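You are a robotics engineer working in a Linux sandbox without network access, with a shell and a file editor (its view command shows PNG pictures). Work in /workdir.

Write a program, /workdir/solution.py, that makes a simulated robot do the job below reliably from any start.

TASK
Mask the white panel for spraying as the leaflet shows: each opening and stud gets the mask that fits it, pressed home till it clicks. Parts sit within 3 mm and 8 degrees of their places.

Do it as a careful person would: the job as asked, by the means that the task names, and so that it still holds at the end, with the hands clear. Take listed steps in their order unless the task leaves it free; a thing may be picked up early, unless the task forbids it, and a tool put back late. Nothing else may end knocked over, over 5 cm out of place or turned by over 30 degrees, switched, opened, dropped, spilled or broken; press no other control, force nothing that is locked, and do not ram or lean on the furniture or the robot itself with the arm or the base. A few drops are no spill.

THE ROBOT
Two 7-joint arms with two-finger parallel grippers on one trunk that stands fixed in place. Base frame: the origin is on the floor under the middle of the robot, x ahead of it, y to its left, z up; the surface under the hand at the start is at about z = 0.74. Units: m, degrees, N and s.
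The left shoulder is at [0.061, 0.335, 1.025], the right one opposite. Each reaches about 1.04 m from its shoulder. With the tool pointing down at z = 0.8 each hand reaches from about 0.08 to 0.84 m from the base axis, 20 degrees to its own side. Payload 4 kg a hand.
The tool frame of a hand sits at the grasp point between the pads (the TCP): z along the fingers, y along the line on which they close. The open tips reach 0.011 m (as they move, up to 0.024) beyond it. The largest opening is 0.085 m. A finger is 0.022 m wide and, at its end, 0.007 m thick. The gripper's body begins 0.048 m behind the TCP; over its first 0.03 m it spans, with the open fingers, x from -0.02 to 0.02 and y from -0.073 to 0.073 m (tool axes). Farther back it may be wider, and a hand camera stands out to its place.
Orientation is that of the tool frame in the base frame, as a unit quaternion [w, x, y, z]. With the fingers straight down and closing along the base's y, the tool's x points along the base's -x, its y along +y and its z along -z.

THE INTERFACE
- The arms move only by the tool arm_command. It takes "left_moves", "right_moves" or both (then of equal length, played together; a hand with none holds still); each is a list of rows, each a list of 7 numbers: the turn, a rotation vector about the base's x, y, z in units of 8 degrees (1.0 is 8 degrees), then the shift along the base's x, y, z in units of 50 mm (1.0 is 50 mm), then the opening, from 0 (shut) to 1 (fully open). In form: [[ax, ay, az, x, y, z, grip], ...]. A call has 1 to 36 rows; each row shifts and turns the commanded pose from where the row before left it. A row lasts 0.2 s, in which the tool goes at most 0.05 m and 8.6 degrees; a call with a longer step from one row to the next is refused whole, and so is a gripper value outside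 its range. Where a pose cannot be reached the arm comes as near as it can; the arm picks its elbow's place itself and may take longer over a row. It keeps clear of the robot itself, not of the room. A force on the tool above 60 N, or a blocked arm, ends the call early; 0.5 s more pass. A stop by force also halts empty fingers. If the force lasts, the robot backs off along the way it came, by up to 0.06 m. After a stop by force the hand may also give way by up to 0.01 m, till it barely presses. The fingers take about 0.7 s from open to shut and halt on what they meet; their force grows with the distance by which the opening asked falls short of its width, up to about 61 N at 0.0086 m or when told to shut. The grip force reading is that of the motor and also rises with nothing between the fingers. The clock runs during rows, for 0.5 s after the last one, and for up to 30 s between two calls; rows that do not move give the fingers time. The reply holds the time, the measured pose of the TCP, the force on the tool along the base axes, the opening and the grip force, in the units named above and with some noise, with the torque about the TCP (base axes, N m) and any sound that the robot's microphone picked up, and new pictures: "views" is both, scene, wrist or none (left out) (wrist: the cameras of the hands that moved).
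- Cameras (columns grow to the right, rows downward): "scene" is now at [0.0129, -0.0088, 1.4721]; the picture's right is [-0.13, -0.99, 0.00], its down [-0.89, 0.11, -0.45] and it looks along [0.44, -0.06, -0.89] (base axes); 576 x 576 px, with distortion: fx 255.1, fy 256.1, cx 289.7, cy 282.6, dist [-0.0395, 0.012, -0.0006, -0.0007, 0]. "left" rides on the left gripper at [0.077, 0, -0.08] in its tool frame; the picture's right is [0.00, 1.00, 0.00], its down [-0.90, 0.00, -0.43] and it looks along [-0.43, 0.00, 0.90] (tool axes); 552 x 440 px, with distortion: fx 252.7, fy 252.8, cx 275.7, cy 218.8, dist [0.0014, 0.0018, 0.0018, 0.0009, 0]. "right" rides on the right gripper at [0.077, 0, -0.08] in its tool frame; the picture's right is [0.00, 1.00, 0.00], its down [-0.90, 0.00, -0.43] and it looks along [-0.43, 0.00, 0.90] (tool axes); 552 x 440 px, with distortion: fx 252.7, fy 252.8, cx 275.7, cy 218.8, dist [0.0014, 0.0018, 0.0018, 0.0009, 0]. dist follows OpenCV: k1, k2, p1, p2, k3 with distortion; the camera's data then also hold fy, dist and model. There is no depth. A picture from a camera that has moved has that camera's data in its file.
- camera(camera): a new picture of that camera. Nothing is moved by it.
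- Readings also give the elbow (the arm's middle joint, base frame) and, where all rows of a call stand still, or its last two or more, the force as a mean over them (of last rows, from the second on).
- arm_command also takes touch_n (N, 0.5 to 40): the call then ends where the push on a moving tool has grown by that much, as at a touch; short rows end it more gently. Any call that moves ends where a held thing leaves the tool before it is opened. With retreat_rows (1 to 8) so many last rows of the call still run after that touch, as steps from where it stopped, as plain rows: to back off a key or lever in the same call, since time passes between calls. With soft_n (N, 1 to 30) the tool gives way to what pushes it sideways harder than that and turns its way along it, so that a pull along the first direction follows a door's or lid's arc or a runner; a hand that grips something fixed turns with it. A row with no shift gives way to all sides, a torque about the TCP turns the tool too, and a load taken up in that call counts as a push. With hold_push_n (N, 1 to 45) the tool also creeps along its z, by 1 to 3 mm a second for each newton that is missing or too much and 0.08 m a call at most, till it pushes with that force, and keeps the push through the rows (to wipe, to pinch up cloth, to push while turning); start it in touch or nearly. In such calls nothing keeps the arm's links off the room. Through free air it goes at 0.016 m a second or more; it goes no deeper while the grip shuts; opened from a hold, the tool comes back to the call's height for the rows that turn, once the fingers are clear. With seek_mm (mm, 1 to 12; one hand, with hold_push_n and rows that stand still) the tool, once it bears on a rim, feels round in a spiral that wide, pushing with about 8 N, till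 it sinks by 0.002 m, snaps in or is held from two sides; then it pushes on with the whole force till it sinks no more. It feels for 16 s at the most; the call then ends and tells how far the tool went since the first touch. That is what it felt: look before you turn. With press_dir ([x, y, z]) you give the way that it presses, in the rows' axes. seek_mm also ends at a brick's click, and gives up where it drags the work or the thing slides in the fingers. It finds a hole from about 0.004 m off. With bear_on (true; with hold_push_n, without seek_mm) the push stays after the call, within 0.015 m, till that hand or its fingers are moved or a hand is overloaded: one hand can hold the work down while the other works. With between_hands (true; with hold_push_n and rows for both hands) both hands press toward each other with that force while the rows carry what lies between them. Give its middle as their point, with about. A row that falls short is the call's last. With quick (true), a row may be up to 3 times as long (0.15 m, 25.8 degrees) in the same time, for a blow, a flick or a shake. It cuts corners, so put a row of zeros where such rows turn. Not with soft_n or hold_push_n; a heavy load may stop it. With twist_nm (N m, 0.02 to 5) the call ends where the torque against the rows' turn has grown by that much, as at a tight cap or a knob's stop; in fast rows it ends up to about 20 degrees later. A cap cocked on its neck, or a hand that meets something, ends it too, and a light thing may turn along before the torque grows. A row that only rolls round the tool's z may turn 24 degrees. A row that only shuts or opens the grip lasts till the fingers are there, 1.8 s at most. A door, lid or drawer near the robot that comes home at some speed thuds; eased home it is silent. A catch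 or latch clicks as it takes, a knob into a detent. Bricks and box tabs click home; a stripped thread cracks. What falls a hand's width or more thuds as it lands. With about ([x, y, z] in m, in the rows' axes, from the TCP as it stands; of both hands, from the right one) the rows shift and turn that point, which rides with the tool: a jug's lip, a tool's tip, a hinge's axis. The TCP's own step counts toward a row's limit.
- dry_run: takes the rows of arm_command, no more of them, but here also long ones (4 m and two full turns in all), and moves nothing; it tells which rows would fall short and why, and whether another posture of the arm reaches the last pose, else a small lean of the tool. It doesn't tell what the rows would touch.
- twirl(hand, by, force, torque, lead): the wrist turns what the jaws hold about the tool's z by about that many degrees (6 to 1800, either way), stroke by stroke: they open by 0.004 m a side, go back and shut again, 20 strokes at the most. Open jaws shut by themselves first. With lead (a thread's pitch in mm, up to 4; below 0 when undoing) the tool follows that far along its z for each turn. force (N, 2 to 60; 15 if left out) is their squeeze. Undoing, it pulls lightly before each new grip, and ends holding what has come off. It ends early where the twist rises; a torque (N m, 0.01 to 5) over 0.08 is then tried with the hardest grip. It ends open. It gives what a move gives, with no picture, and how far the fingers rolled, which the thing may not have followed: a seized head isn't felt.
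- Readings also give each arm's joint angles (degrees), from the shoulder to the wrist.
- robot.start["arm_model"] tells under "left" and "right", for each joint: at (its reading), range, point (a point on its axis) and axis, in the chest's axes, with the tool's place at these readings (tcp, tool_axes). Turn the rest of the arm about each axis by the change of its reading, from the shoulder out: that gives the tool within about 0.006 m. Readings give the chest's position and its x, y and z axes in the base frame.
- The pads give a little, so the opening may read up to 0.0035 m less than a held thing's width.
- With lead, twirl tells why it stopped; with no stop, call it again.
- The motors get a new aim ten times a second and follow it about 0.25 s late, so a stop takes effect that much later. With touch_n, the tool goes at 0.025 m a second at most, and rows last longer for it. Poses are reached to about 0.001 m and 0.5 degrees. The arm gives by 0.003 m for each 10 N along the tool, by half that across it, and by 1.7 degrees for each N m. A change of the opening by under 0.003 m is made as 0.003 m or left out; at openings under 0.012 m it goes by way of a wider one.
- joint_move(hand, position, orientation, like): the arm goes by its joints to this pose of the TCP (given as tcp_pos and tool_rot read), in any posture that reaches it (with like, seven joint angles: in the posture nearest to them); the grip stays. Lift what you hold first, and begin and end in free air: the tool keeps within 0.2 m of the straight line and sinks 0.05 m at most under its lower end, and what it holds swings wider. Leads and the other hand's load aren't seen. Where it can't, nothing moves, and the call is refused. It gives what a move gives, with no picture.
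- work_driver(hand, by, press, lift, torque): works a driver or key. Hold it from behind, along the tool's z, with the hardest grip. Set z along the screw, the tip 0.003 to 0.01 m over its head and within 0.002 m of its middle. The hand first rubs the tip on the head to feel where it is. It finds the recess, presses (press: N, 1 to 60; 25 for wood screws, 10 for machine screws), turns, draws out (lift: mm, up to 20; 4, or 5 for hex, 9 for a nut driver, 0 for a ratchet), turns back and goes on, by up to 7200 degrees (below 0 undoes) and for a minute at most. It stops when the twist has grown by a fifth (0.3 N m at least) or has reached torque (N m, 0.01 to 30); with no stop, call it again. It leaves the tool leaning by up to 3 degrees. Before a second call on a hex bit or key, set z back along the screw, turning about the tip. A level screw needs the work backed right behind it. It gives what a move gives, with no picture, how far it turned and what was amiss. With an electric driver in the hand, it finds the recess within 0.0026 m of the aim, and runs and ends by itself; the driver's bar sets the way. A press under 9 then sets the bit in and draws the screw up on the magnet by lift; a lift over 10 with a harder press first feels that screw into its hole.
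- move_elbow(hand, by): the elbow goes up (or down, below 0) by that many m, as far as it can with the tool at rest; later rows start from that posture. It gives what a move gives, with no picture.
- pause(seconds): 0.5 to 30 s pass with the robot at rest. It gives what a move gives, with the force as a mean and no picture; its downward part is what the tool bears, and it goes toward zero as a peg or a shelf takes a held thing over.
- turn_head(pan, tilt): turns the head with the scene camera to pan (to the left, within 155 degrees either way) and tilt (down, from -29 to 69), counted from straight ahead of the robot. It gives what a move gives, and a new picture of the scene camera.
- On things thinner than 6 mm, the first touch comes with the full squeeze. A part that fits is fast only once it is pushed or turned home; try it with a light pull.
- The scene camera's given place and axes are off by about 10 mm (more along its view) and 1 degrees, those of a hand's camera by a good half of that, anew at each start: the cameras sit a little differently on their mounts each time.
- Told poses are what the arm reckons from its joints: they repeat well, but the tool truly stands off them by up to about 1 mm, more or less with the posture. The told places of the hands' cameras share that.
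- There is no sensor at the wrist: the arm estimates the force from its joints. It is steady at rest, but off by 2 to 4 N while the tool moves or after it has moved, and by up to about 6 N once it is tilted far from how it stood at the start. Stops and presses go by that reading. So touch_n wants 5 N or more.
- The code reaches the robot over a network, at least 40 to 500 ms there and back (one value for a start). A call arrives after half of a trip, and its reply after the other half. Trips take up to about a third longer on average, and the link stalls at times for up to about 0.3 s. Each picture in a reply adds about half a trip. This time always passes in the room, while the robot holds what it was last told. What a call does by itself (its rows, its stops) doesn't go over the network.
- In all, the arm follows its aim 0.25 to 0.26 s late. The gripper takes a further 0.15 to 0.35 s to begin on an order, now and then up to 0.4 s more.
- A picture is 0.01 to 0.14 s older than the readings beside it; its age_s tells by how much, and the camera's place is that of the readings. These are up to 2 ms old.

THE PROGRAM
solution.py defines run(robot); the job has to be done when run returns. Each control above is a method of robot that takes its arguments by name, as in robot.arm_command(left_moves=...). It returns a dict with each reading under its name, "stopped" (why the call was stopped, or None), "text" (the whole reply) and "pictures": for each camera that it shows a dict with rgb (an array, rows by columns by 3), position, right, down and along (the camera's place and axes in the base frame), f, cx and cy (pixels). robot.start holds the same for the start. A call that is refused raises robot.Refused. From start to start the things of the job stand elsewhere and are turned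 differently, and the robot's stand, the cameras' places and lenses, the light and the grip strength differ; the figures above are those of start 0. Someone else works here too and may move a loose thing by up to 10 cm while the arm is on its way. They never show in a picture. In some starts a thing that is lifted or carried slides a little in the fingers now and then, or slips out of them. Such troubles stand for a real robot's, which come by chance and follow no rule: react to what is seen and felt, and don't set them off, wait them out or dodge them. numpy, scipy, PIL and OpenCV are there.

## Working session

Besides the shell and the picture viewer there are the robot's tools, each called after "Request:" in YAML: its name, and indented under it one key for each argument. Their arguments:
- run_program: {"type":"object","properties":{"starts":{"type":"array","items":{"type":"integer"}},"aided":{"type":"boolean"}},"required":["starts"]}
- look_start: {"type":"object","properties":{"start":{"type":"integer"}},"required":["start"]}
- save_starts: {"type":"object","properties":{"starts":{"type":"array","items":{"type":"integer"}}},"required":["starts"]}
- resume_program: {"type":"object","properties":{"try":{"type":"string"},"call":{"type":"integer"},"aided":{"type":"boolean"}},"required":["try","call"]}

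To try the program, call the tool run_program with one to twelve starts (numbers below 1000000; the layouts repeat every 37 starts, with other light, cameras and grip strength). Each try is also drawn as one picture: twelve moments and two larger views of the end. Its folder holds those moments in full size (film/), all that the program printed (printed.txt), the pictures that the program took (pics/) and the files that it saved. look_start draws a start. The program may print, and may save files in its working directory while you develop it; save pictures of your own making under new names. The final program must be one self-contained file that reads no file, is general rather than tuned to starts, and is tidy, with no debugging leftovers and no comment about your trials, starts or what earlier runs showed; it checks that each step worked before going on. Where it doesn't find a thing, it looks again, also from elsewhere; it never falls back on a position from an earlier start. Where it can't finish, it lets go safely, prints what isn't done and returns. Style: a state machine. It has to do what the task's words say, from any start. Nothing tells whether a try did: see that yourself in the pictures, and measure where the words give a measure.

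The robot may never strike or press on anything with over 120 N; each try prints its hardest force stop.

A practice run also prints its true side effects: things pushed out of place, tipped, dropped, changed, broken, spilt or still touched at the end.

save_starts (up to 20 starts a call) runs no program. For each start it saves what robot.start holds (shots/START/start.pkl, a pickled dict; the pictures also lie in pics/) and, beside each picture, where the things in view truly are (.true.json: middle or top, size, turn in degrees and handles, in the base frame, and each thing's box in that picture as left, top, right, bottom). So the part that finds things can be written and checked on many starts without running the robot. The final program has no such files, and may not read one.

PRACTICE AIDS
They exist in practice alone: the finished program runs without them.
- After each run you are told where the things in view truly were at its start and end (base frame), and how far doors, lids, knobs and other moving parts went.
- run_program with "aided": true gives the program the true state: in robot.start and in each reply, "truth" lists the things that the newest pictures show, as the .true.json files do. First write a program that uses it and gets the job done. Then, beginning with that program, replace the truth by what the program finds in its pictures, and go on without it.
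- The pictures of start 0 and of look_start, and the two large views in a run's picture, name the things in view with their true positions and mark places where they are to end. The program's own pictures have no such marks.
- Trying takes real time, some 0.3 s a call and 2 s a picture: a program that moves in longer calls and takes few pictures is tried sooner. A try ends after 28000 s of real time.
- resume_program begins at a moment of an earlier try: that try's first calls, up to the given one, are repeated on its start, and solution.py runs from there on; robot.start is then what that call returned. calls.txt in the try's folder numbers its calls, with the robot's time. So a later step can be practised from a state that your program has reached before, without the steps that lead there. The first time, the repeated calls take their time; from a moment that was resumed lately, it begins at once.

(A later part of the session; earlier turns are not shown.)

```bash
cd /workdir; cat src/i_plan.py src/e_masks.py
```

```text
# ---------------------------------------------------------------- planning: grips, seatings, meetings, viewpoints

STANDOFF = 65 * MM
HOVER = 42 * MM
STEEPEST_SEATING = 36
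MEETING_COST, SETTING_DOWN_COST = 1.0, 8.0
# The gap between a pad and the mask, the gap between a finger and other things (both in mm), and their cost.
MARGINS = ((4, 3, 0), (2.5, 2, 0.8), (1.5, 1, 2.5))

Pick = namedtuple('Pick', 'cost hand mask grip tool opening')
Seating = namedtuple('Seating', 'cost index place')
Meeting = namedtuple('Meeting', 'cost place grip tool')


class Grip:
    """A way to hold a mask: the tool's pose in the mask's frame, the width held, and the width to be passed."""

    def __init__(self, tool, width, passage, cost):
        self.tool, self.width, self.passage, self.cost = tool, width, passage, cost


def extremes(local, margin):
    """The outermost points between the pads, grown by a margin; points are given from the middle of the tips."""
    between = (abs(local[..., 0]) < PAD_HALF_WIDTH + margin) & (local[..., 2] < margin)
    return np.where(between, local[..., 1], 1).min(-1), np.where(between, local[..., 1], -1).max(-1)


def axial_grip(kind, R, level, offset, depth, cost):
    """The grip in which a level of the mask's axis lies offset from the pads' middle and depth behind their tips."""
    local = (kind.outline - Z * level * MM) @ R + np.array([offset, 0, -depth]) * MM
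    width, passage = (2 * extremes(local, margin)[1] for margin in (0, 3 * MM))
    return Grip(pose(R, Z * level * MM - R @ (offset * MM, 0, tip_depth(width) - depth * MM)), width, passage, cost)


@lru_cache(None)
def handle_grips(kind):
    """Grips from above the handle, with which a mask can be pressed home."""
    grips = []
    for twist, pitch, lowest in itertools.product(kind.twists, range(-30, 31, 10), (6.5, 9, 11.5, 14)):
        depth = (18 - lowest - 11 * abs(np.sin(np.radians(pitch)))) / np.cos(np.radians(pitch))
        cost = (pitch / 22) ** 2 + ((lowest - (10 if kind is CAP else 6.5)) / 7) ** 2 + twist / 200
        if depth > 0:
            grips.append(axial_grip(kind, turn(Z, twist) @ turn(Y, pitch) @ FINGERS_DOWN, 18, 0, depth, cost))
    return grips


@lru_cache(None)
def foot_grips(kind):
    """Grips across the flange, or a cap's open end, that leave the handle to the other hand."""
    grips = []
    for twist, pitch, (depth, cost) in itertools.product(kind.twists, range(-180, 180, 10),
                                                         ((7.5, 0), (4.5, 0.2), (2.8, 1.2))):
        R = turn(Z, twist) @ turn(Y, pitch) @ FINGERS_DOWN
        if abs(pitch) >= 60:
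            offset = 6.5 * np.sign(pitch) * (abs(pitch) < 170)
            grips.append(axial_grip(kind, R, 3.5 if kind is CAP else 1.5, offset, depth, cost))
    return grips


def pinches(mask):
    """Grips from above at any angle to the mask.

    The good ones meet it at two opposite spots well inside the pads; with the others the closing fingers turn it.
    """
    kind, grips = mask.kind, []
    tips = level_grid(np.arange(-10, 11, 2.5) * MM, [0], 0) + Z * np.arange(-10, 6, 1.5)[:, None] * MM
    tips = tips.reshape(-1, 3)
    around_middle = (abs(tips[:, 0]) < 6 * MM) & (tips[:, 2] > 1.5 * MM)
    for yaw, pitch, roll in itertools.product(range(0, 180, 10), range(-36, 37, 12), (0, -10, 10)):
        R = mask.pose[:3, :3].T @ turn(Z, yaw) @ FINGERS_DOWN @ turn(Y, pitch) @ turn(X, roll)
        local = (kind.outline - kind.middle) @ R - tips[:, None]
        (low, high), (outer_low, outer_high), passed = (extremes(local, margin * MM) for margin in (-1.5, 1.5, 3))
        inside_pads = (low - outer_low < MM) & (outer_high - high < MM) & (high - low > 8 * MM)
        for i in np.nonzero(inside_pads | around_middle)[0]:
            width, centre = high[i] - low[i], (high[i] + low[i]) / 2
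            cost = 5 + abs(tips[i, 0]) / (4 * MM) + width / 0.01 if around_middle[i] else np.inf
            if inside_pads[i]:
                inside = local[i, (abs(local[i, :, 0]) < PAD_HALF_WIDTH) & (local[i, :, 2] < 0)]
                a, b = (inside[abs(inside[:, 1] - side[i]) < 0.6 * MM][:, ::2] for side in (low, high))
                skew = np.linalg.norm(a[:, None] - b, axis=-1).min() / width
                if skew < 0.36:
                    bite = min(-a[:, 1].min(), -b[:, 1].min())
                    cost = 5 * skew + max(0, 2 - bite / (2 * MM)) + abs(tips[i, 0]) / (12 * MM) + width / 0.04
            if np.isfinite(cost):
                passage = 2 * max(passed[1][i] - centre, centre - passed[0][i])
                tool = pose(R, kind.middle + R @ (tips[i] + (0, centre, -tip_depth(width))))
                grips += [Grip(tool @ pose(turn(Z, half)), width, passage, cost) for half in (0, 180)]
    return grips


def sighting_pose(target, direction, distance, side, aim=6):
    """The tool pose whose camera sees the target from a direction, with the camera on one side of the hand."""
    R = axes(-unit(direction), side) @ turn(Y, aim)
    return pose(R, target + distance * unit(direction) - R @ CAMERA_SEAT)


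def first_good(options, good):
    """The cheapest of the options that passes a costly test; each begins with its cost."""
    finite = sorted((option for option in options if np.isfinite(option[0])), key=lambda option: option[0])
    return next(filter(good, finite), None)


def clears(relief, T, opening, margin, backs=(0,)):
    """Whether a hand keeps margin mm from the relief, at T and drawn back from there by so many mm."""
    fingers, body = hand_skin(opening)
    return all(relief.room(carry(backed(T, back * MM), fingers), margin) > 1.2 * MM
               and relief.room(carry(backed(T, back * MM), body), margin + 4) > 3 * MM for back in backs)


class Planner:
    """Chooses poses for one kind of mask, with the bench as it stands."""

    def __init__(self, rig, kind):
        self.rig, self.bench, self.kind = rig, rig.bench, kind
        self.seatings, self.sequels = {}, {}

    def seating(self, hand, held):
        """The best free place for a mask that sits at this pose in the hand."""
        tool = inverse(held)
        fingers = carry(tool, hand_skin(0.012)[0])
        if angle(tool[:3, 2], -Z) > STEEPEST_SEATING or not 3.5 * MM < fingers[:, 2].min() < 18 * MM:
            return None
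        width = np.ptp(carry(held, self.kind.pieces[-1])[:, 1])
        options = []
        for index, roll in itertools.product(self.bench.free_places(self.kind), self.kind.rolls):
            place = self.bench.place(self.kind, index) @ roll
            T = place @ tool
            awkward = angle(T[:3, 0] * (1, 1, 0), turn(Z, 35 * hand.side) @ -X) / 120
            options.append(Seating(hand.strain(T) + hand.strain(shifted(T, 0.055 * Z)) + awkward, index, place))
        return first_good(options, lambda seating: clears(self.bench.relief(), seating.place @ tool,
                                                               width + RELEASE, 2))

    def seating_with(self, hand, grip):
        if (hand, grip) not in self.seatings:
            self.seatings[hand, grip] = self.seating(hand, inverse(grip.tool))
        return self.seatings[hand, grip]

    @staticmethod
    def fit_together(relative, width, grip, least=2.2 * MM):
        """Whether a taker at this pose in the giver's frame can come, and the giver can go, without their touching."""
        wide = grip.passage + RELEASE
        for giver_back, giver_opening, taker_back, taker_opening in (
                (0, width, 0, grip.width), (0, width, 0, wide), (0, width + RELEASE, 0, grip.width),
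                (0, width, 0.02, wide), (0.015, width + RELEASE, 0, grip.width)):
            T, boxes = shifted(backed(relative, taker_back), Z * giver_back), hand_boxes(giver_opening)
            fingers, body = hand_skin(taker_opening)
            if box_distance(carry(T, fingers), boxes) < least or box_distance(carry(T, body), boxes) < 3 * least:
                return False
        return True

    def meeting(self, giver, held, width):
        """Where the other hand best takes a mask over by its handle."""
        kind, taker = self.kind, self.rig.other(giver)
        if angle(held[:3, 2], -Z) < 55 or abs(held[1, 2]) > 0.3:
            return None
        options = [(grip.cost + self.seating_with(taker, grip).cost, grip, roll @ grip.tool)
                   for grip in handle_grips(kind) if self.seating_with(taker, grip)
                   for roll in kind.rolls[::6 if kind.round else 1]]
        best = None
        for cost, grip, tool in sorted(options, key=lambda option: option[0]):
            if best and best.cost < cost + 0.3:
                break
            if self.fit_together(held @ tool, width, grip):
                found = self.meeting_place(giver, inverse(held), tool)
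                if found and (best is None or cost + found[0] < best.cost):
                    best = Meeting(cost + found[0], found[1], grip, tool)
        return best

    def meeting_place(self, giver, giving, taking):
        """A pose for the mask, low over the bench, at which both hands can hold it."""
        taker = self.rig.other(giver)
        between = unit(giving[:3, 2] - taking[:3, 2])
        down = giving[:3, 2] + taking[:3, 2] - 0.05 * giving[:3, 0]
        own = axes(between, down)
        options = []
        for yaw, lean, height in itertools.product((0, -25, 25), (0, -25, 25), (0.1, 0.14, 0.19)):
            R = turn(Z, yaw) @ turn(Y, lean) @ axes(-giver.side * Y, -Z) @ own.T
            place = pose(R, self.bench.point(-0.1, 0, height))
            strain = giver.strain(place @ giving) + taker.strain(place @ taking)
            options.append((strain + (abs(yaw) + abs(lean)) / 100 + (height - 0.1) * 8, place))
        skin = np.vstack(hand_skin(0.04))[::3]

        def clear(option):
            return all(self.bench.headroom(carry(option[1] @ T, skin)) > 0
                       and np.isfinite(hand.strain(backed(option[1] @ T, STANDOFF)))
                       for hand, T in ((giver, giving), (taker, taking)))

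        return first_good(options, clear)

    def sequel(self, hand, grip):
        """The cost of getting a mask to its place once it is held like this."""
        if (hand, grip) not in self.sequels:
            if grip in handle_grips(self.kind):
                way, extra = self.seating_with(hand, grip), 0
            else:
                way, extra = self.meeting(hand, inverse(grip.tool), grip.width), MEETING_COST
            self.sequels[hand, grip] = way.cost + extra if way else SETTING_DOWN_COST
        return self.sequels[hand, grip]

    def opening_for(self, mask, grip, tool):
        """The widest opening with which the fingers fit in around a mask, after its cost."""
        relief = self.bench.relief([mask])
        swept = carry(tool, level_grid(np.linspace(-9, 9, 5) * MM, np.linspace(-0.5, 0.5, 9) * grip.width, tip_depth(grip.width)))
        if relief.room(swept, 0) > 0 and clears(relief, tool, grip.width, 0):
            for beside, margin, cost in MARGINS:
                opening = grip.passage + 2 * beside * MM
                if opening <= FULL_OPENING and clears(relief, tool, opening, margin, (0, 12, 30, 65)):
                    return cost, opening
        return np.inf, None

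    def pick(self, masks, failures, only_to_move=False):
        """The cheapest way to take up one of the masks, for its place or only to move it elsewhere."""
        best = Pick(SETTING_DOWN_COST + 12 * only_to_move, *[None] * 5)
        for mask in masks:
            for cost, hand, grip, tool in self.reachable(mask, failures, only_to_move):
                if cost >= best.cost:
                    break
                if cost + self.sequels.get((hand, grip), 0) < best.cost:
                    tightness, opening = self.opening_for(mask, grip, tool)
                    cost += tightness
                    if cost < best.cost:
                        cost += hand.strain(tool) + hand.strain(backed(tool, STANDOFF))
                    if cost < best.cost and not only_to_move:
                        cost += self.sequel(hand, grip)
                    if cost < best.cost:
                        best = Pick(cost, hand, mask, grip, tool, opening)
        return best if best.hand else None

    def reachable(self, mask, failures, only_to_move):
        """Grips on a mask that are worth a closer look, the cheapest first; those like failed ones cost more."""
        kind = mask.kind
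        if only_to_move:
            grips, frames = pinches(mask), mask.pose[None]
        else:
            grips = handle_grips(kind) + foot_grips(kind)
            frames = kind.squared(mask.pose, np.cross(Z, mask.axis)) @ np.array(kind.rolls)
        tools = frames[:, None] @ np.array([grip.tool for grip in grips]).reshape(-1, 4, 4)
        leans = np.degrees(np.arccos(np.clip(-tools[..., 2, 2], -1, 1)))
        costs = np.array([grip.cost for grip in grips]) + (leans / 30) ** 2 + 3 * abs(tools[..., 2, 1])
        corners = np.array([finger_corners(grip.passage + 3 * MM) for grip in grips]).reshape(-1, 16, 3)
        corners = corners @ tools[..., :3, :3].swapaxes(-1, -2) + tools[..., None, :3, 3]
        free = (leans < 47) & (corners[..., 2] > self.bench.relief([mask]).at(corners)).all(-1)
        options = []
        for hand in self.rig.hands:
            stretch = np.linalg.norm(tools[..., :3, 3] - WRIST_TO_TCP * tools[..., :3, 2] - hand.shoulder, axis=-1)
            total = costs + max(0, -hand.side * mask.middle[1] - 0.05) / 0.08
            for failed in failures:
                if failed.hand is hand and norm(failed.mask.middle - mask.middle) < 0.02:
                    total = total + 2 * (np.einsum('...ij,ij', tools[..., :3, :3], failed.tool[:3, :3]) > 2.85)
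            within = free & (stretch < LONGEST_REACH) & (hand.side * mask.middle[1] > -0.22)
            options += [(total[i, j], hand, grips[j], tools[i, j]) for i, j in np.argwhere(within)]
        return sorted(options, key=lambda option: option[0])

    def backdrop(self, eye, target):
        """How much things of the mask's own colour stand behind it, as seen from the eye."""
        half = (self.kind.boxes[..., :2].max() + 4 * MM) / norm(target - eye)
        return sum(max(0, 1 - np.radians(angle(thing.middle - eye, target - eye))
                       / (half + thing.kind.radius / norm(thing.middle - eye)))
                   for thing in self.bench.things() if thing.kind.colour == self.kind.colour)

    def watching_pose(self, seater, tool, target, earlier):
        """Where the other hand's camera sees a mask that hovers at the target, unlike from the earlier eyes."""
        hand = self.rig.other(seater)
        options = []
        for azimuth, elevation, distance in itertools.product(range(-15, 121, 15), (22, 30, 38, 48), (0.17, 0.21, 0.26)):
            direction = turn(Z, -azimuth * hand.side) @ turn(Y, elevation) @ -X
            askew = abs(min(angle(direction * (1, 1, 0), sign * tool[:3, 1]) for sign in (1, -1)) - 25)
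            askew += 4 * max(0, askew - 25) * (self.kind is not CAP or direction @ tool[:3, 0] > 0)
            cost = abs(elevation - 26) / 15 + (distance - 0.17) / 0.06 + askew / 40
            cost += 5 * self.backdrop(target + distance * direction, target)
            cost += 3 * sum(angle(direction, eye - target) < 20 for eye in earlier)
            for roll in (0, -45, 45, -90, 90):
                T = sighting_pose(target, direction, distance, turn(direction, roll) @ Z)
                options.append((cost + abs(roll) / 150 + hand.strain(T), T, direction))
        skin, boxes = hand.skin(), hand_boxes(seater.opening)

        def good(option):
            _, T, direction = option
            return (self.bench.headroom(carry(T, skin)) > 0
                    and all(self.rig.apart(hand, T, seater, shifted(tool, -Z * drop)) > 0.035 for drop in (0, 0.05))
                    and np.isinf(first_hit(carry(inverse(tool), target), (direction @ tool[:3, :3])[None], boxes)[0]))

        best = first_good(options, good)


def survey_pose(bench, hand, target, eye, yaw):
    """The easiest pose from which a hand's camera looks at the target about as from the eye."""
    back, skin = unit((hand.shoulder - target) * (1, 1, 0)), hand.skin()
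    options = []
    for pull, twist, aim in itertools.product((0, 0.04, 0.08, 0.12, 0.17, 0.23), (0, 15, -15, 30, -30), (6, 17, -6)):
        side = turn(Z, (yaw + twist) * hand.side) @ -X
        T = sighting_pose(target, eye + pull * back - target, norm(eye - target), side, aim)
        options.append((hand.strain(T) + pull / 0.05 + abs(twist) / 30 + abs(aim - 6) / 19, T))
    best = first_good(options, lambda option: bench.headroom(carry(option[1], skin)) > 0)
    return best[1] if best else hand.park


def resting_place(bench, hand):
    """The tool pose for laying the held mask on a bare spot of the table that both hands reach."""
    relief, held = bench.relief(), hand.load.pose
    spots = carry(bench.foot, level_grid(np.arange(-0.16, -0.1, 0.01), np.arange(-0.2, 0.21, 0.01), 0))
    spots = spots.reshape(-1, 3)
    crowding = sum(relief.at(spots, widen) > TABLE_Z + MM for widen in (22, 30, 40))
    costs = 2 * crowding + np.linalg.norm(spots - bench.point(-0.125, 0), axis=1) * 4 + abs(spots[:, 1]) * 4
    fingers, outline = hand_skin(hand.opening)[0], carry(held, hand.load.kind.outline)
    options = []
    for pitch, yaw in itertools.product(range(-45, 46, 5), range(0, 360, 30)):
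        R = turn(Z, yaw) @ FINGERS_DOWN @ turn(Y, pitch)
        axis = R @ held[:3, 2]
        lowest = (outline @ R[2]).min()
        fall = max(0, lowest - (fingers @ R[2]).min() + 1.5 * MM)
        cost = 4 * abs(axis[2]) + abs(pitch) / 60 + fall / (3 * MM) + 0.5 * abs(axis[1])
        for i in np.argsort(costs)[:12:3]:
            T = pose(R, spots[i] - (R @ hand.load.middle) * (1, 1, 0) + Z * (fall - lowest))
            options.append((cost + costs[i] + hand.strain(T), T))
    best = first_good(options, lambda option: clears(relief, shifted(option[1], MM * Z),
                                                          hand.opening + RELEASE, 3))


def pressing_pose(rig, mask, index):
    """A hand, and the pose in which its shut finger tips bear on the top of a mask that is home."""
    top, relief = carry(rig.bench.place(mask.kind, index), Z * mask.kind.top), rig.bench.relief([mask])
    options = []
    for hand, yaw, pitch in itertools.product(rig.hands, range(0, 360, 15), range(-30, 31, 10)):
        R = turn(Z, yaw) @ FINGERS_DOWN @ turn(Y, pitch)
        T = pose(R, top - R @ (np.sign(pitch) * PAD_HALF_WIDTH, 0, tip_depth(0)))
        options.append((hand.strain(T) + hand.strain(shifted(T, 30 * MM * Z)) + (pitch / 15) ** 2, hand, T))
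    best = first_good(options, lambda option: clears(relief, shifted(option[2], 2 * MM * Z), 0, 2))
    if best is None:
        raise Setback('the %s is out of reach' % mask.kind.name)
    return best[1:]


# ---------------------------------------------------------------- the masks

class Kind:
    """A sort of mask, made of convex pieces that are given as sections (z, radius) or (z, half x, half y) in mm.

    Its z axis runs from the nose to the handle, with z = 0 where it comes to rest on the panel.
    """

    def __init__(self, name, colour, pieces, places, oval=(1, 1)):
        self.name, self.colour = name, colour
        self.round = len(pieces[0][0]) == 2
        self.sections = [np.array([(s[0], s[1], s[-1]) for s in piece]) * MM for piece in pieces]
        self.foot, self.top = self.sections[0][0, 0], self.sections[-1][-1, 0]
        self.middle = Z * (self.foot + self.top) / 2
        self.places = [pose(turn(Z, 90), (x * MM, y * MM, 0)) for x, y in places]
        a = np.linspace(0, 2 * np.pi, 24, endpoint=False)
        circle = np.column_stack([np.cos(a), np.sin(a)])
        square = circle / abs(circle).max(1, keepdims=True)
        self.pieces = [self.rings(piece, circle * oval if self.round else square[3::6]) for piece in self.sections]
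        levels = np.vstack([np.linspace(a, b, 2 + int((b[0] - a[0]) / (3 * MM)))
                            for piece in self.sections for a, b in zip(piece, piece[1:])])
        self.outline = self.rings(levels, circle[::2] if self.round else square)
        self.radius = float(np.linalg.norm(self.outline - self.middle, axis=1).max())
        self.facets = ConvexHull(self.outline - self.middle).equations
        self.boxes = np.array([(piece.min(0), piece.max(0)) for piece in self.pieces])
        self.twists = (0,) if self.round else (0, 90)
        self.rolls = [pose(turn(Z, roll)) for roll in range(0, 360, 15 if self.round else 180)]

    @staticmethod
    def rings(sections, shape):
        return np.vstack([np.column_stack([shape * (hx, hy), np.full(len(shape), z)]) for z, hx, hy in sections])

    def laid_flat(self, R):
        """The orientation in which the mask comes to lie when it is let go at R on level ground."""
        for _ in range(2):
            under = self.facets[np.argmax(self.facets[:, :3] @ -R[2] / -self.facets[:, 3]), :3]
            R = swing(R @ under, -Z) @ R
        return R

    def squared(self, T, across):
        """The same pose; a round mask is rolled until its y axis is as near as can be to a direction."""
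        x = np.cross(across, T[:3, 2])
        return pose(axes(T[:3, 2], x), T[:3, 3]) if self.round and norm(x) > 0.05 else T


def plug(nose, flange, handle):
    return (((-9, nose - 1.7), (-4.6, nose - 0.3), (0, nose)), ((0, flange), (3, flange)),
            ((3, handle), (21, handle)), ((21, handle + 0.5), (24, handle + 0.5)))


def cover(x, y, handle):
    return (((-7.3, x - 1.9, y - 1.5), (-3.7, x - 0.2, y - 0.2), (0, x, y)),
            ((0, x + 3.5, y + 3.5), (2.5, x + 3.5, y + 3.5)), ((2.5, handle, 5.6), (22.7, handle, 5.6)))


STUDS, CAP_SHAPE = ((-8, -38), (-46, -24), (-46, -58)), (((0, 6.45), (20.3, 6.45), (23.7, 4.7)),)
KINDS = (Kind('window mask', 'black', cover(28, 14, 15.3), [(36, 30)]),
         Kind('slot mask', 'purple', cover(12, 4.4, 11), [(0, 82), (0, -82)]),
         Kind('large plug', 'green', plug(12, 15.5, 8.2), [(36, -44)]),
         Kind('medium plug', 'blue', plug(7.1, 10.6, 6.2), [(-30, 12), (-36, 52)]),
         Kind('cap', 'yellow', CAP_SHAPE, STUDS),
         Kind('small plug', 'red', plug(3.7, 7.2, 6.1), [(48, 94), (48, -94), (-48, 94), (-48, -94)]))
WINDOW, CAP = KINDS[0], KINDS[4]
STUD = Kind('stud', 'yellow', (((0, 3), (13.5, 3)),), STUDS)


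def carrying_grip(kind):
    """The opening to ask for; a cap is hollow rubber and gets half the squeeze."""
    return 6 * MM if kind is CAP else 0.0


def as_held(kind, opening):
    """The shape between the fingers, in which a cap turns oval."""
    if kind is not CAP:
        return kind
    flat = min(1, (opening + 0.3 * MM) / (2 * CAP.sections[0][0, 1]))
    return Kind(CAP.name, CAP.colour, CAP_SHAPE, STUDS, (1.6 - 0.6 * flat, flat))


class Mask:
    """One mask with its pose: in the base frame, or in the tool frame while a hand holds it."""

    def __init__(self, kind, T, score=1.0):
        self.kind, self.pose, self.score = kind, T, score
        self.flat, self.hollow = False, 0.0

    @property
    def middle(self):
        return carry(self.pose, self.kind.middle)

    @property
    def axis(self):
        return self.pose[:3, 2]

    def turn_over(self):
        self.pose = self.pose @ pose(turn(Y, 180), 2 * self.kind.middle)
        self.hollow = -self.hollow
```

```bash
cd /workdir; cat src/g_bench.py src/b_arms.py
```

```text
# ---------------------------------------------------------------- the bench and what lies on it

# In mm from the middle of the panel's foot: plate, panel, clamps, racks, rack pegs, the neighbour's nozzle stand.
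FIXTURES = np.array([(-75, -130, 0, 75, 130, 12), (-65, -110, 12, 65, 110, 42),
                     (-14, 111, 12, 14, 128, 30), (-14, -128, 12, 14, -111, 30),
                     (-125, 170, 0, 75, 280, 14), (-125, -280, 0, 75, -170, 14),
                     (-62, -227, 14, -58, -223, 24), (-97, -191, 14, -93, -187, 24),
                     (-97, -263, 14, -93, -259, 24), (5, -510, 0, 45, -412, 40)]).reshape(-1, 2, 3) * MM
POCKETS = ((45, 225, 15, 29), (-5, 197, 6, 13), (-5, 253, 6, 13), (45, -225, 12, 12), (-5, -199, 7, 7),
           (-5, -251, 7, 7), (-52, 199, 4, 4), (-52, 251, 4, 4), (-97, 199, 4, 4), (-97, 251, 4, 4))
LEAFLET_HALF, LEAFLET_DEPTH, LEAFLET_HEIGHT, LEAFLET_SLOPE = 0.21, 0.195, 0.265, 1.75
NEIGHBOURS_LEAFLETS = ((0.11, -0.62), (0.11, 0.76))
TABLE_FRONT, WALL = -0.21, 0.31
MAP_CORNER, MAP_SHAPE = np.array([0.1, -0.9]), (1100, 1800)
LEAST_SCORE = 0.68


class Relief:
    """A map of heights with cells of 1 mm, and its versions with the obstacles widened."""

    def __init__(self, heights=None):
        self.heights = np.full(MAP_SHAPE, TABLE_Z, np.float32) if heights is None else heights.copy()
        self.widened = {}

    def add(self, points, cut=False):
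        """Raises the map (or cuts it down) to the points' greatest height, all over their convex footprint."""
        cells = (points[:, :2] - MAP_CORNER) / MM
        low = np.clip(cells.min(0).astype(int), 0, MAP_SHAPE)
        patch = self.heights[low[0]:max(0, int(cells[:, 0].max()) + 2), low[1]:max(0, int(cells[:, 1].max()) + 2)]
        if patch.size:
            hull = cv2.convexHull(np.round(cells - low)[:, ::-1].astype(np.int32))
            drawn = cv2.fillConvexPoly(patch.copy(), hull, float(points[:, 2].max()))
            patch[:] = drawn if cut else np.maximum(patch, drawn)

    def add_box(self, frame, box, cut=False):
        self.add(carry(frame, list(itertools.product(*np.transpose(box)))), cut)

    def add_leaflet(self, frame):
        for x in np.arange(0, LEAFLET_DEPTH, 2 * MM):
            top = min(LEAFLET_HEIGHT, LEAFLET_SLOPE * (x + 2 * MM))
            self.add_box(frame, [(x, -LEAFLET_HALF, 0), (x + 2 * MM, LEAFLET_HALF, top)])

    def at(self, points, widen=0):
        """The greatest height within so many mm of each point; the least, if they are negative."""
        if widen not in self.widened:
            shape = cv2.MORPH_ELLIPSE if widen < 6 else cv2.MORPH_RECT
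            disc = cv2.getStructuringElement(shape, (2 * abs(widen) + 1,) * 2)
            self.widened[widen] = (cv2.dilate if widen > 0 else cv2.erode)(self.heights, disc)
        cells = np.round((np.asarray(points)[..., :2] - MAP_CORNER) / MM).astype(int)
        return self.widened[widen][cells[..., 0].clip(0, MAP_SHAPE[0] - 1), cells[..., 1].clip(0, MAP_SHAPE[1] - 1)]

    def room(self, points, widen):
        """How far the lowest of the points stays above the map."""
        return float((points[..., 2] - self.at(points, widen)).min())


class Bench:
    """The work place as far as it is known: the panel, its surroundings, and the masks."""

    def __init__(self):
        self.loose, self.seated, self.studs, self.clutter = [], {}, [], []
        self.panel = self.foot = self.fixtures = self.leaflets = self.ground = self.support = None
        self.fixed = Relief(Relief().heights + 0.12)
        self.relief_key = self.last_relief = None

    def set_up(self, panel, leaflet=None):
        """Draws the fixed things; while the leaflet's place is unknown, it may be anywhere behind the panel."""
        self.panel, self.foot = panel, shifted(panel, Z * (TABLE_Z - PANEL_TOP))
        self.fixtures = [(self.foot, FIXTURES)]
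        self.studs = [Mask(STUD, panel @ place) for place in STUD.places]
        self.ground = Relief()
        for box in FIXTURES[[0, 1, 4, 5]]:
            self.ground.add_box(self.foot, box)
        self.support = Relief(self.ground.heights)
        for x, y, hx, hy in POCKETS:
            self.support.add_box(self.foot, np.array([(x - hx, y - hy, 3), (x + hx, y + hy, 3)]) * MM, cut=True)
        self.fixed = Relief()
        for box in list(FIXTURES) + [[(WALL, -1.5, 0), (1, 1.5, 0.6)]]:
            self.fixed.add_box(self.foot, box)
        guesses = [(0.085, -0.09), (0.085, 0.09)] if leaflet is None else []
        self.leaflets = [self.foot @ flat_pose(x, y, 0, 0) for x, y in list(NEIGHBOURS_LEAFLETS) + guesses]
        self.leaflets += [] if leaflet is None else [leaflet]
        for frame in self.leaflets:
            self.fixed.add_leaflet(frame)
        if leaflet is not None:
            sheet = np.array([[(0, -LEAFLET_HALF, -3 * MM), (0.306, LEAFLET_HALF, 0)]])
            self.fixtures.append((leaflet @ pose(spin(-Y * np.arctan(LEAFLET_SLOPE))), sheet))
        self.relief_key = None

    def point(self, x, y, z=0):
        return carry(self.foot, (x, y, z))

    def place(self, kind, index):
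        return self.panel @ kind.places[index]

    def free_places(self, kind):
        return [index for index in range(len(kind.places)) if (kind, index) not in self.seated]

    def dark_holes(self):
        holes = [(x, y, r, r) for x, y, r in ROUND_HOLES] + list(SQUARE_HOLES[len(self.seated) > 0:])
        return [(self.panel, np.array([[(x - a, y - b, -1), (x + a, y + b, 0)] for x, y, a, b in holes]) * MM)]

    def register(self, view, held=()):
        """Corrects a view's camera by the panel and the racks; returns how many of their marks agree."""
        solids = [(mask.pose, mask.kind.boxes + [[-1.5 * MM], [1.5 * MM]]) for mask in self.things() + list(held)]
        return register(view, self.panel, BENCH_MARKS, 2 * ARM_SLACK, (4, 2, 1.5), solids)[0]

    def floor(self, points):
        """What each point may rest on; one that seems to lie deep in a wall is taken to be beside it."""
        near = self.support.at(points, -2)
        return np.where(points[:, 2] > near - 3 * MM, near, self.support.at(points, -6))

    def things(self):
        return self.studs + list(self.seated.values()) + self.loose

    def relief(self, without=()):
        masks = [mask for mask in self.things() if mask not in without]
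        key = [mask.pose.tobytes() for mask in masks] + [len(self.clutter)]
        if key != self.relief_key:
            self.relief_key, self.last_relief = key, Relief(self.fixed.heights)
            for mask in masks:
                for piece in mask.kind.pieces:
                    self.last_relief.add(carry(mask.pose, piece))
            for points in self.clutter:
                self.last_relief.add(points)
        return self.last_relief

    def headroom(self, points):
        """The room that a moving hand has beyond its safety margin."""
        return self.relief().room(points, 15) - 15 * MM

    def votes(self, views, colour, points):
        """For each point, how many views show the colour there and how many have it in sight."""
        hits, sights = np.zeros((2, len(points)))
        for view in views:
            pixels, lines = view.project(points), points - view.eye
            distances = np.linalg.norm(lines, axis=1)
            open_to_view = view.inside(pixels, 1) & (lines @ view.camera[:3, 2] > 0.5 * distances)
            cover = view.to_solids(lines / distances[:, None], self.fixtures + view.grippers, points[0], 2)
            open_to_view &= cover > distances
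            sights += open_to_view
            hits += open_to_view & (map_coordinates(view.shows(colour), pixels.T[::-1], order=0) > 0)
        return hits, sights

    def find_leaflet(self, views):
        """The leaflet's front edge: behind it no view shows the bare table."""
        xs, ys = np.arange(0.04, 0.26, 2 * MM), np.arange(-0.38, 0.35, 2 * MM)
        grid = carry(self.foot, level_grid(xs, ys, 0))
        free = np.max([view.sample(view.shows('table').astype(np.float32), grid) for view in views], axis=0)
        best = (-np.inf, None)
        for yaw in np.radians(np.arange(-10, 10.1, 0.5)):
            local = level_grid(np.arange(-0.036, 0.11, 2 * MM), np.arange(-0.24, 0.241, 2 * MM), 0) @ spin(Z * yaw)
            beyond = np.maximum(-local[..., 0], abs(local[..., 1]) - LEAFLET_HALF)
            template = np.clip(beyond / MM, -1, 1) * (abs(beyond) < 12 * MM) * (local[..., 0] < 0.08)
            scores = cv2.matchTemplate(2 * free - 1, template.astype(np.float32), cv2.TM_CCORR)
            _, score, _, (col, row) = cv2.minMaxLoc(scores)
            if score / abs(template).sum() > best[0]:
                best = (score / abs(template).sum(), self.foot @ flat_pose(xs[row] + 0.036, ys[col] + 0.24, 0, yaw))
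        return best[1] if best[0] > 0.4 else None

    def sightings(self, views, kind, place, radius, mask=None):
        """The best sightings of a place, with all known masks but this one left out of them."""
        others = [other for other in self.things() if other is not mask and other.kind.colour == kind.colour
                  and norm(other.middle - place) < 0.15]
        found = []
        for view in sorted(views, key=lambda view: norm(view.eye - place)):
            if len(found) < 5 and view.inside(view.project(place), 3):
                sighting = Sighting(view, kind, place, radius, self, others)
                found += [sighting] if sighting.usable and len(sighting.contour) >= 15 else []
        return found

    def patches(self, views, kind):
        """Groups of points, just above the ground, where most views that see them show the kind's colour."""
        cell = 2 * MM
        grid = carry(self.foot, level_grid(np.arange(TABLE_FRONT, WALL - 0.02, cell), np.arange(-0.56, 0.53, cell), 0))
        grid[..., 2] = self.ground.at(grid) + 7 * MM
        maybe = np.max([view.sample(view.shows(kind.colour).astype(np.uint8), grid) for view in views], axis=0) > 0
        maybe &= self.fixed.at(grid) < grid[..., 2] + 6 * MM
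        if maybe.any():
            hits, sights = self.votes(views, kind.colour, grid[maybe])
            maybe[maybe] = (hits >= 0.6 * sights) & (hits >= 2)
        count, labels = cv2.connectedComponents(grown(grown(maybe, -1), 1).astype(np.uint8))
        return [grid[labels == label] for label in range(1, count)]

    def find_masks(self, views):
        """Finds the loose masks anew; other things of their colours become clutter."""
        self.loose, self.clutter = [], []
        for kind in KINDS:
            for points in self.patches(views, kind):
                self.explain(views, kind, points)
            found = sorted((mask for mask in self.loose if mask.kind is kind), key=lambda mask: -mask.score)
            for mask in found[len(self.free_places(kind)):]:
                self.loose.remove(mask)
                self.clutter.append(carry(mask.pose, kind.outline))

    def explain(self, views, kind, points):
        """Fits masks to a patch of colour until little of it is left."""
        for _ in range(4):
            points = self.unexplained(points, kind)
            if len(points) < (175 if kind is WINDOW else 15):
                return
            middle = points[np.linalg.norm(points - points.mean(0), axis=1).argmin()]
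            sightings = self.sightings(views, kind, middle, 2 * kind.radius)
            plausible = len(sightings) > 1 and len(points) < 250 * (kind.radius / 0.018) ** 2
            mask = search(kind, middle, self.floor, sightings) if plausible else None
            if mask is None or mask.score < LEAST_SCORE:
                if middle[2] < PANEL_TOP:
                    self.clutter.append(points + Z * min(0.03, 0.002 * np.sqrt(len(points))))
                return
            if kind is CAP:
                mask.hollow = hollowness(mask, sightings)
                if mask.hollow < 0:
                    mask.turn_over()
            self.loose.append(mask)

    def unexplained(self, points, kind):
        for mask in self.things():
            if mask.kind.colour == kind.colour and len(points):
                outline = carry(mask.pose, mask.kind.outline)[:, :2] / MM
                hull = cv2.convexHull(outline.astype(np.float32))
                points = points[[cv2.pointPolygonTest(hull, (x, y), True) < -3 for x, y in points[:, :2] / MM]]
        return points


# ---------------------------------------------------------------- grippers and arms

FULL_OPENING = 0.085
CAMERA_SEAT = np.array([0.077, 0, -0.08])
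FINGERS_DOWN = np.diag([-1.0, 1.0, -1.0])
UPPER_ARM, FOREARM, WRIST_TO_TCP = 0.4207, 0.3144, 0.3095
LONGEST_REACH, SWIVEL = 0.722, np.radians(20)
JOINT_LIMITS = np.array([175, 126, 175, 145, 175, 117, 175.0])
PAD_HALF_WIDTH, PAD_LENGTH = 11 * MM, 37.5 * MM


def tip_depth(opening):
    """How far the finger tips reach beyond the TCP; they swing on a parallel linkage."""
    swung = 0.037 - (FULL_OPENING - opening) / 2
    return np.sqrt(0.0575 ** 2 - swung ** 2) - 0.033


def hand_boxes(opening):
    """The hand as boxes (low corner, high corner) in the tool frame, from the pads backwards."""
    y, tip = opening / 2 / MM, tip_depth(opening) / MM
    finger = [(-11, y, tip - 37.5, 11, y + 7, tip),
              (-8, y + 7, tip - 36, 8, y + 13.5, tip - 6),
              (-16, y, tip - 46, 16, y + 16, tip - 32),
              (-18, y, tip - 62, 18, max(y + 34, 48), tip - 42)]
    boxes = []
    for x0, y0, z0, x1, y1, z1 in finger:
        boxes += [(x0, y0, z0, x1, y1, z1), (x0, -y1, z0, x1, -y0, z1)]
    span = min(73, 65 + y / 4)
    boxes += [(-20, -span, -80, 20, span, -45), (-22, -44, -102, 22, 44, -80),
              (62, -21, -118, 101, 21, -82), (-56, -20, -128, -28, 20, -83),
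              (-38, -38, -240, 38, 38, -100), (-48, -48, -350, 48, 48, -240)]
    return np.array(boxes).reshape(-1, 2, 3) * MM


def box_skin(box, spacing):
    """Points on the faces of a box."""
    ticks = [np.linspace(lo, hi, int(np.ceil((hi - lo) / spacing)) + 1) for lo, hi in box.T]
    grid = np.stack(np.meshgrid(*ticks, indexing='ij'), -1).reshape(-1, 3)
    return grid[((grid == box[0]) | (grid == box[1])).any(1)]


@lru_cache(None)
def skins(opening_mm):
    spacings = [3.7, 3.7, 5.4, 5.4] + [12] * 2 + [18] * 6 + [30] * 2
    points = [box_skin(box, s * MM) for box, s in zip(hand_boxes(opening_mm * MM), spacings)]
    return np.vstack(points[:4]), np.vstack(points[4:])


def hand_skin(opening):
    """Points on the fingers, and points on the rest of the hand, in the tool frame."""
    return skins(round(min(opening, FULL_OPENING) / MM))


def finger_corners(opening):
    """The corners of the pads' and their brackets' ends, in the tool frame."""
    y, tip = opening / 2, tip_depth(min(opening, FULL_OPENING))
    ends = ((11 * MM, y, tip), (11 * MM, y + 7 * MM, tip), (8 * MM, y + 13.5 * MM, tip - 6 * MM), (0, y + 4 * MM, tip))
    return [(a * x, b * y, z) for x, y, z in ends for a in (1, -1) for b in (1, -1)]


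def box_distance(points, boxes):
    """The least distance from any of the points to any of the boxes."""
    outside = np.maximum(np.maximum(boxes[:, 0] - points[:, None], points[:, None] - boxes[:, 1]), 0)
    return float(np.sqrt((outside ** 2).sum(-1).min()))


def lean_and_yaw(R):
    """Splits a tool orientation into its lean (a rotation vector) and its turn about the vertical."""
    lean = swing(-Z, R[:, 2])
    camera_side = -(lean.T @ R)[:, 0]
    return rotvec(lean), float(np.arctan2(camera_side[1], camera_side[0]))


def blend(A, B, winding=0):
    """Tool poses from A (left out) to B in steps that one row can take."""
    (lean0, yaw0), (lean1, yaw1) = lean_and_yaw(A[:3, :3]), lean_and_yaw(B[:3, :3])
    yaw = (yaw1 - yaw0 + np.pi) % (2 * np.pi) - np.pi + 2 * np.pi * winding
    count = max(1, int(np.ceil(max(gap(A, B)[0] / 0.045, np.hypot(yaw, norm(lean1 - lean0)) / np.radians(8)))))
    return [pose(spin(lean0 + u * (lean1 - lean0)) @ spin(Z * (yaw0 + u * yaw)) @ FINGERS_DOWN,
                 A[:3, 3] + u * (B[:3, 3] - A[:3, 3])) for u in np.arange(1, count + 1) / count]


def line(A, B, stride):
    """Tool poses from A (left out) straight to B, at most stride m and one row's turn apart."""
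    distance, degrees = gap(A, B)
    count = max(1, int(np.ceil(max(distance / stride, degrees / 8.4))))
    w = rotvec(B[:3, :3] @ A[:3, :3].T)
    return [pose(spin(u * w) @ A[:3, :3], A[:3, 3] + u * (B[:3, 3] - A[:3, 3]))
            for u in np.arange(1, count + 1) / count]


class Hand:
    """One arm: its readings, what it was told, what it holds, and its kinematics."""

    def __init__(self, name, reply):
        self.name = name
        self.side = 1 if name == 'left' else -1
        self.shoulder = np.array([0.06, 0.33 * self.side, 1.0247])
        self.mount_error, self.white = np.eye(4), np.full(3, 210.0)
        self.load, self.stuck = None, False
        self.read(reply)
        self.grip = min(self.opening, FULL_OPENING)
        self.park = pose(turn(Z, 50 * self.side) @ FINGERS_DOWN, (0.40, 0.40 * self.side, 0.96))

    def read(self, reply):
        w, x, y, z = reply[self.name + '_tool_rot']
        self.pose = pose(Rotation.from_quat([x, y, z, w]).as_matrix(), reply[self.name + '_tcp_pos'])
        self.opening = reply[self.name + '_opening']
        self.squeeze = reply[self.name + '_grasp_force']
        self.force = np.array(reply[self.name + '_contact_force'])
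        self.joints = np.array(reply[self.name + '_joint angles'])
        self.elbow = np.array(reply[self.name + '_elbow'])

    def stretch(self, T):
        """From the shoulder to the wrist, with the tool at T."""
        return T[:3, 3] - WRIST_TO_TCP * T[:3, 2] - self.shoulder

    def pulled_in(self, T):
        stretch = self.stretch(T)
        if norm(stretch) <= LONGEST_REACH:
            return T
        level = stretch * (1, 1, 0)
        return shifted(T, level * (np.sqrt(LONGEST_REACH ** 2 - stretch[2] ** 2) / norm(level) - 1))

    def links(self, T):
        """The upper arm and the forearm with the tool at T and the elbow a little out from its highest place."""
        stretch = self.stretch(T)
        length = np.clip(norm(stretch), 0.15, UPPER_ARM + FOREARM - 1e-4)
        along = unit(stretch)
        up = unit(Z - along[2] * along)
        out = self.side * np.array([-along[1], along[0], 0]) / np.hypot(*along[:2])
        foot = (UPPER_ARM ** 2 - FOREARM ** 2 + length ** 2) / (2 * length)
        upper = foot * along + np.sqrt(UPPER_ARM ** 2 - foot ** 2) * (np.cos(SWIVEL) * up + np.sin(SWIVEL) * out)
        return upper, length * along - upper

    def posture(self, T):
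        """The usual joint angles with the tool at T."""
        frame, angles = np.eye(3), []
        for link in (*self.links(T), T[:3, 2]):
            x, y, z = frame.T @ link
            roll, bend = np.arctan2(y, x), np.arctan2(np.hypot(x, y), z)
            frame = frame @ spin(Z * roll) @ spin(Y * bend)
            angles += [roll * self.side, bend]
        x, y, _ = frame.T @ -T[:3, 0]
        angles[0] *= -1
        return np.degrees(angles + [np.arctan2(y, x) * self.side])

    def leeway(self, T):
        """The degrees that each joint has left at T, and those that keep the wrist from flipping over."""
        joints = self.posture(T)
        flip = joints[5] * (1 if abs(joints[4]) < 90 else abs(np.sin(np.radians(joints[4]))))
        return np.append(JOINT_LIMITS - abs(joints), flip)

    def strain(self, T):
        """0 for an easy pose, more near the arm's limits, infinite beyond them."""
        spare = LONGEST_REACH - norm(self.stretch(T))
        room = self.leeway(T) if spare >= 0 else np.zeros(8)
        if room.min() < 4 or room[6:].min() < 13:
            return np.inf
        return (np.maximum(0, 1 - room / 30) ** 2).sum() + max(0, 1 - spare / 0.03)

    def skin(self):
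        """Points on the hand and on what it holds, in the tool frame."""
        fingers, body = hand_skin(max(self.grip, self.opening))
        held = [] if self.load is None else [carry(self.load.pose, self.load.kind.outline[::3])]
        return np.vstack([fingers[::5], body] + held)

    def grips_something(self):
        return self.opening > 4 * MM and self.squeeze > 1.5
```

```bash
cd /workdir; ls runs | tail; cat dev/trace.py; cat dev/odd.py; grep -n "" runs/019_start7/printed.txt | sed -n '/ 24[0-9] /,+3p' | head -60
```

```text
013_start2
014_start13
014_start2
015_start2
016_start2
016_start7
017_start7
018_start7
019_start14
019_start7


# ================= DEV TRACE =================
import time, pickle
np.set_printoptions(precision=1, suppress=True, linewidth=200)
NAME = {'window mask': 0, 'slot mask': 1, 'large masking plug': 2, 'medium masking plug': 3, 'masking cap': 4, 'small masking plug': 5}
JOINTS = []
class Dev:
    t = 0; truth = []; n = 0; calls = 0; job = None; pics = 0; state = ''
def dev_wrap(robot):
    for nm in ('arm_command', 'camera', 'joint_move', 'move_elbow'):
        def mk(f, nm):
            def g(**k):
                r = f(**k); Dev.calls += 1
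                Dev.t = r.get('time', Dev.t)
                if r.get('truth'): Dev.truth = r['truth']['things'] if isinstance(r['truth'], dict) else r['truth']
                if 'left_tcp_pos' in r: JOINTS.append((Dev.calls, Dev.state, {k: r[k] for k in r if k.startswith(('left_', 'right_'))}))
                if nm == 'joint_move': print('    JOINT_MOVE', k['hand'])
                if r.get('stopped'): print('    stopped:', str(r['stopped'])[:150])
                for l in r['text'].splitlines():
                    if l.startswith('heard') and 'snap' not in l: print('    ', l[:100])
                    elif nm == 'arm_command' and not l.startswith(('left_', 'right_', 'time', 'chest', 'head', 'heard', 'stopped', 'left joints', 'right joints', 'stops so')) and l.strip() and not r.get('stopped'): print('    text:', l[:160])
                return r
            return g
        setattr(Dev, nm, staticmethod(mk(getattr(robot, nm), nm)))
    Dev.start = robot.start; Dev.Refused = robot.Refused
    return Dev
def rel(p): return (carry(inverse(Dev.job.bench.foot), p) / MM).round().astype(int)
def terr(m):
    c = [o for o in Dev.truth if NAME.get(o['name']) == [k.name for k in KINDS].index(m.kind.name)]
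    if not c: return ''
    o = min(c, key=lambda o: norm(m.middle - o['centre']))
    return 'terr %s %.0f' % ((m.middle - o['centre']) / MM, angle(m.axis, Z) - o['tilt'])
def dev_zoom(v, centre, half, s):
    u = np.round(v.project(centre) - half).astype(int)
    im = cv2.warpAffine(v.rgb[..., ::-1].copy(), np.array([[s, 0, (0.5 - u[0]) * s - 0.5], [0, s, (0.5 - u[1]) * s - 0.5]], float), (240, 240), flags=cv2.INTER_CUBIC)
    return im, u
TILES = []
def dev_overlay(m, S, tag):
    for s in S:
        half = max(8, int(s.scale * (m.kind.radius + 0.012))); z = 240 / half / 2
        im, u = dev_zoom(s.view, m.middle, half, z)
        for p in m.kind.pieces:
            uv = (s.view.project(carry(m.pose, p)) - u + 0.5) * z - 0.5
            cv2.polylines(im, [cv2.convexHull(np.round(uv * 8).astype(np.int32))], True, (255, 255, 255), 1, cv2.LINE_AA, 3)
        pts, _ = crossings(s.share, grown(s.known, -1))
        for q in ((pts + s.corner - u + 0.5) * z - 0.5): cv2.circle(im, tuple(np.round(q).astype(int)), 0, (255, 255, 0), -1)
        cv2.putText(im, '%d %s %.2f' % (Dev.calls, tag, m.score), (2, 12), 0, 0.45, (0, 0, 255))
        TILES.append(im)
def dev_flush():
    for k in range(0, len(TILES), 35):
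        t = TILES[k:k + 35]; t = t + [np.zeros((240, 240, 3), np.uint8)] * (-len(t) % 7)
        cv2.imwrite('fits%d.png' % (k // 35), np.vstack([np.hstack(t[i:i + 7]) for i in range(0, len(t), 7)]))
    pickle.dump(JOINTS, open('joints.pkl', 'wb'))
    pickle.dump(RECORDS, open('records.pkl', 'wb'))
RECORDS = []
def dump_view(v): return dict(rgb=v.rgb, told=v.told, focal=v.focal, centre=v.centre, dist=v.dist, tool=v.tool, grippers=v.grippers, hand=v.hand.name, mount=v.hand.mount_error, white=v.hand.white, local=v.local, doubt=v.doubt)
def dump_bench(b): return dict(panel=b.panel, leaflet=b.leaflets[-1], loose=[(KINDS.index(m.kind), m.pose, m.flat) for m in b.loose], seated=[(KINDS.index(k), i, m.pose) for (k, i), m in b.seated.items()], clutter=b.clutter)
_look = Rig.look
def look(self, hand):
    v = _look(self, hand); Dev.views.append(v); return v
Rig.look = look
_align = align
def align(kind, T, sightings, floor=None, weights=LOOSE, reaches=(4, 4, 3, 2, 1.5, 1, 0.7, 0.5, 0.5)):
    m = _align(kind, T, sightings, floor, weights, reaches)
    if Dev.state not in ('locate', 'survey') and len(reaches) == 9:
        g = Mask(kind, T)
        if Dev.state != 'inspect' or m.score < 0.7:
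            print('    fit %.2f d %s %.1fdeg %s' % (m.score, (m.middle - g.middle) / MM, angle(m.axis, g.axis), terr(m))); dev_overlay(m, sightings, Dev.state)
    return m
_holl = hollowness
def hollowness(cap, S):
    e = _holl(cap, S)
    if Dev.state not in ('locate', 'survey'): print('    hollow %.2f' % e)
    return e
_reg = Bench.register
def reg(self, view, held=()):
    n = _reg(self, view, held)
    if Dev.state in ('pick', 'seat'): print('    reg %d %s' % (n, small_step(view.local) / MM))
    return n
Bench.register = reg
_press = Rig.press_down
def press_down(self, hand, home, rim):
    log = []; g = self.push; f0 = hand.force
    def push(h, F, *a, **k):
        g(h, F, *a, **k); r = self.clicked; f = h.force - f0; d = (h.pose - home)[:3, 3] / MM
        log.append('%s%d:%.1f[%.1f,%.1f] %.0f(%.0f,%.0f) o%.1f%s' % ('S' * bool(k), F, d[2], d[0], d[1], f[2], f[0], f[1], h.opening / MM, '*' * r)); return r
    self.push = push
    try: r = _press(self, hand, home, rim)
    finally: del self.push
    print('    press', ' | '.join(log))
    return r
Rig.press_down = press_down
def traced(name):
    f = getattr(Job, name)
    def g(self):
        Dev.state = name; Dev.job = self; Dev.views = []
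        c = self.carrier
        rec = dict(state=name, call=Dev.calls, move=self.only_to_move, bench=self.bench.panel is not None and dump_bench(self.bench), load=c and (c.name, KINDS.index(c.load.kind), c.load.pose.copy()))
        if name == 'pick':
            p = self.chosen; R = p.grip.tool[:3, :3]; rec['mask'] = (KINDS.index(p.mask.kind), p.mask.pose.copy(), p.mask.flat)
            print('[%d %.0fs] PICK %s %s tilt %.0f %s cost %.1f lean %.0f pitch %.0f w %.0f gap %.1f%s' % (Dev.calls, Dev.t, p.mask.kind.colour, rel(p.mask.middle), angle(p.mask.axis, Z), p.hand.name, p.cost, angle(p.tool[:3, 2], -Z), angle(R[:, 2], -Z), p.grip.width / MM, (p.opening - p.grip.passage) / 2 / MM, ' MOVE' * self.only_to_move), 'hollow %.2f' % p.mask.hollow if p.mask.kind is CAP else '')
        elif name not in ('choose', 'dispatch'):
            print('[%d %.0fs] %s' % (Dev.calls, Dev.t, name.upper()), '%s open %.1f pitch %.0f' % (c.name, c.opening / MM, angle(c.load.axis, -Z)) if c else '')
        try: r = f(self)
        finally:
            rec['views'] = [dump_view(v) for v in Dev.views]; rec['truth'] = Dev.truth
            if Dev.views: RECORDS.append(rec)
        if name in ('locate', 'survey'): print('    found', ' '.join('%s%.2f' % (m.kind.colour[0], m.score) for m in self.bench.loose), 'panel', self.bench.panel[:2, 3] / MM)
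        return r
    setattr(Job, name, g)
for st in State:
    if st is not State.DONE: traced(st.name.lower())
def run(robot):
    t0 = time.time()
    try: Job(dev_wrap(robot)).run()
    finally:
        dev_flush(); print('END calls %d sim %.0f real %.0f seated %d' % (Dev.calls, Dev.t, time.time() - t0, len(Dev.job.bench.seated)))
"""prints what is unusual in runs"""
import sys, glob, re
for run in sys.argv[1:]:
    for d in sorted(glob.glob(f'/workdir/runs/{run}*')):
        L = open(d + '/printed.txt').read().splitlines(); print('==', d.split('/')[-1], L[-1]); head = ''; shown = False; prev = ''; forces = []
        for l in L[:-1]:
            if l.startswith('['):
                st = l.split()[2]; odd = st == prev or st in ('RECOVER', 'PRESS', 'GIVE_UP', 'SURVEY') ; prev = st; head = l; shown = False
                if odd: print(l[:150]); shown = True
                continue
            if l.startswith('    press'):
                m = re.search(r'(\d+):\S+ \S+ o[\d.]+\*', l); forces.append(m.group(1) if m else '-')
                odd = not m or 'S8' in l or m.group(1) == '3' or float(re.findall(r'\| 3:(-?[\d.]+)', l)[0]) < -2.5
            elif l.startswith('    fit'): odd = False
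            elif l.startswith('    reg'): odd = False
            elif l.startswith('    hollow'): odd = float(l.split()[1]) < 0
            elif l.startswith('    stopped'): odd = not ('SET_DOWN' in head and 'changed by as much' in l)
            else: odd = True
            if odd:
                if not shown: print(head[:150]); shown = True
                print(l[:200])
        print('forces', ' '.join(forces), '| moves', sum('SET_DOWN' in l for l in L))
148:[402 833s] PICK red [-146  243    8] tilt 92 left cost 1.4 lean 2 pitch 90 w 14 gap 4.0 
149:    reg 51 [-0.4 -0.2 -0.7  2.2  3.  -1. ]
150:    fit 0.91 d [-1.  -0.2  0. ] 0.5deg terr [-1.2 -1.  -0.2] -0
151:[410 850s] HAND_OVER left open 13.4 pitch 90
173:[473 982s] PICK red [-191  242    8] tilt 92 left cost 1.4 lean 2 pitch 90 w 14 gap 4.0 
174:    reg 34 [-0.3  0.5  0.4  0.4 -2.  -1.1]
175:    fit 0.89 d [-0.2 -0.5  0. ] 0.5deg terr [ 0.3 -0.8 -0.2] -0
176:[480 997s] HAND_OVER left open 13.4 pitch 90
```

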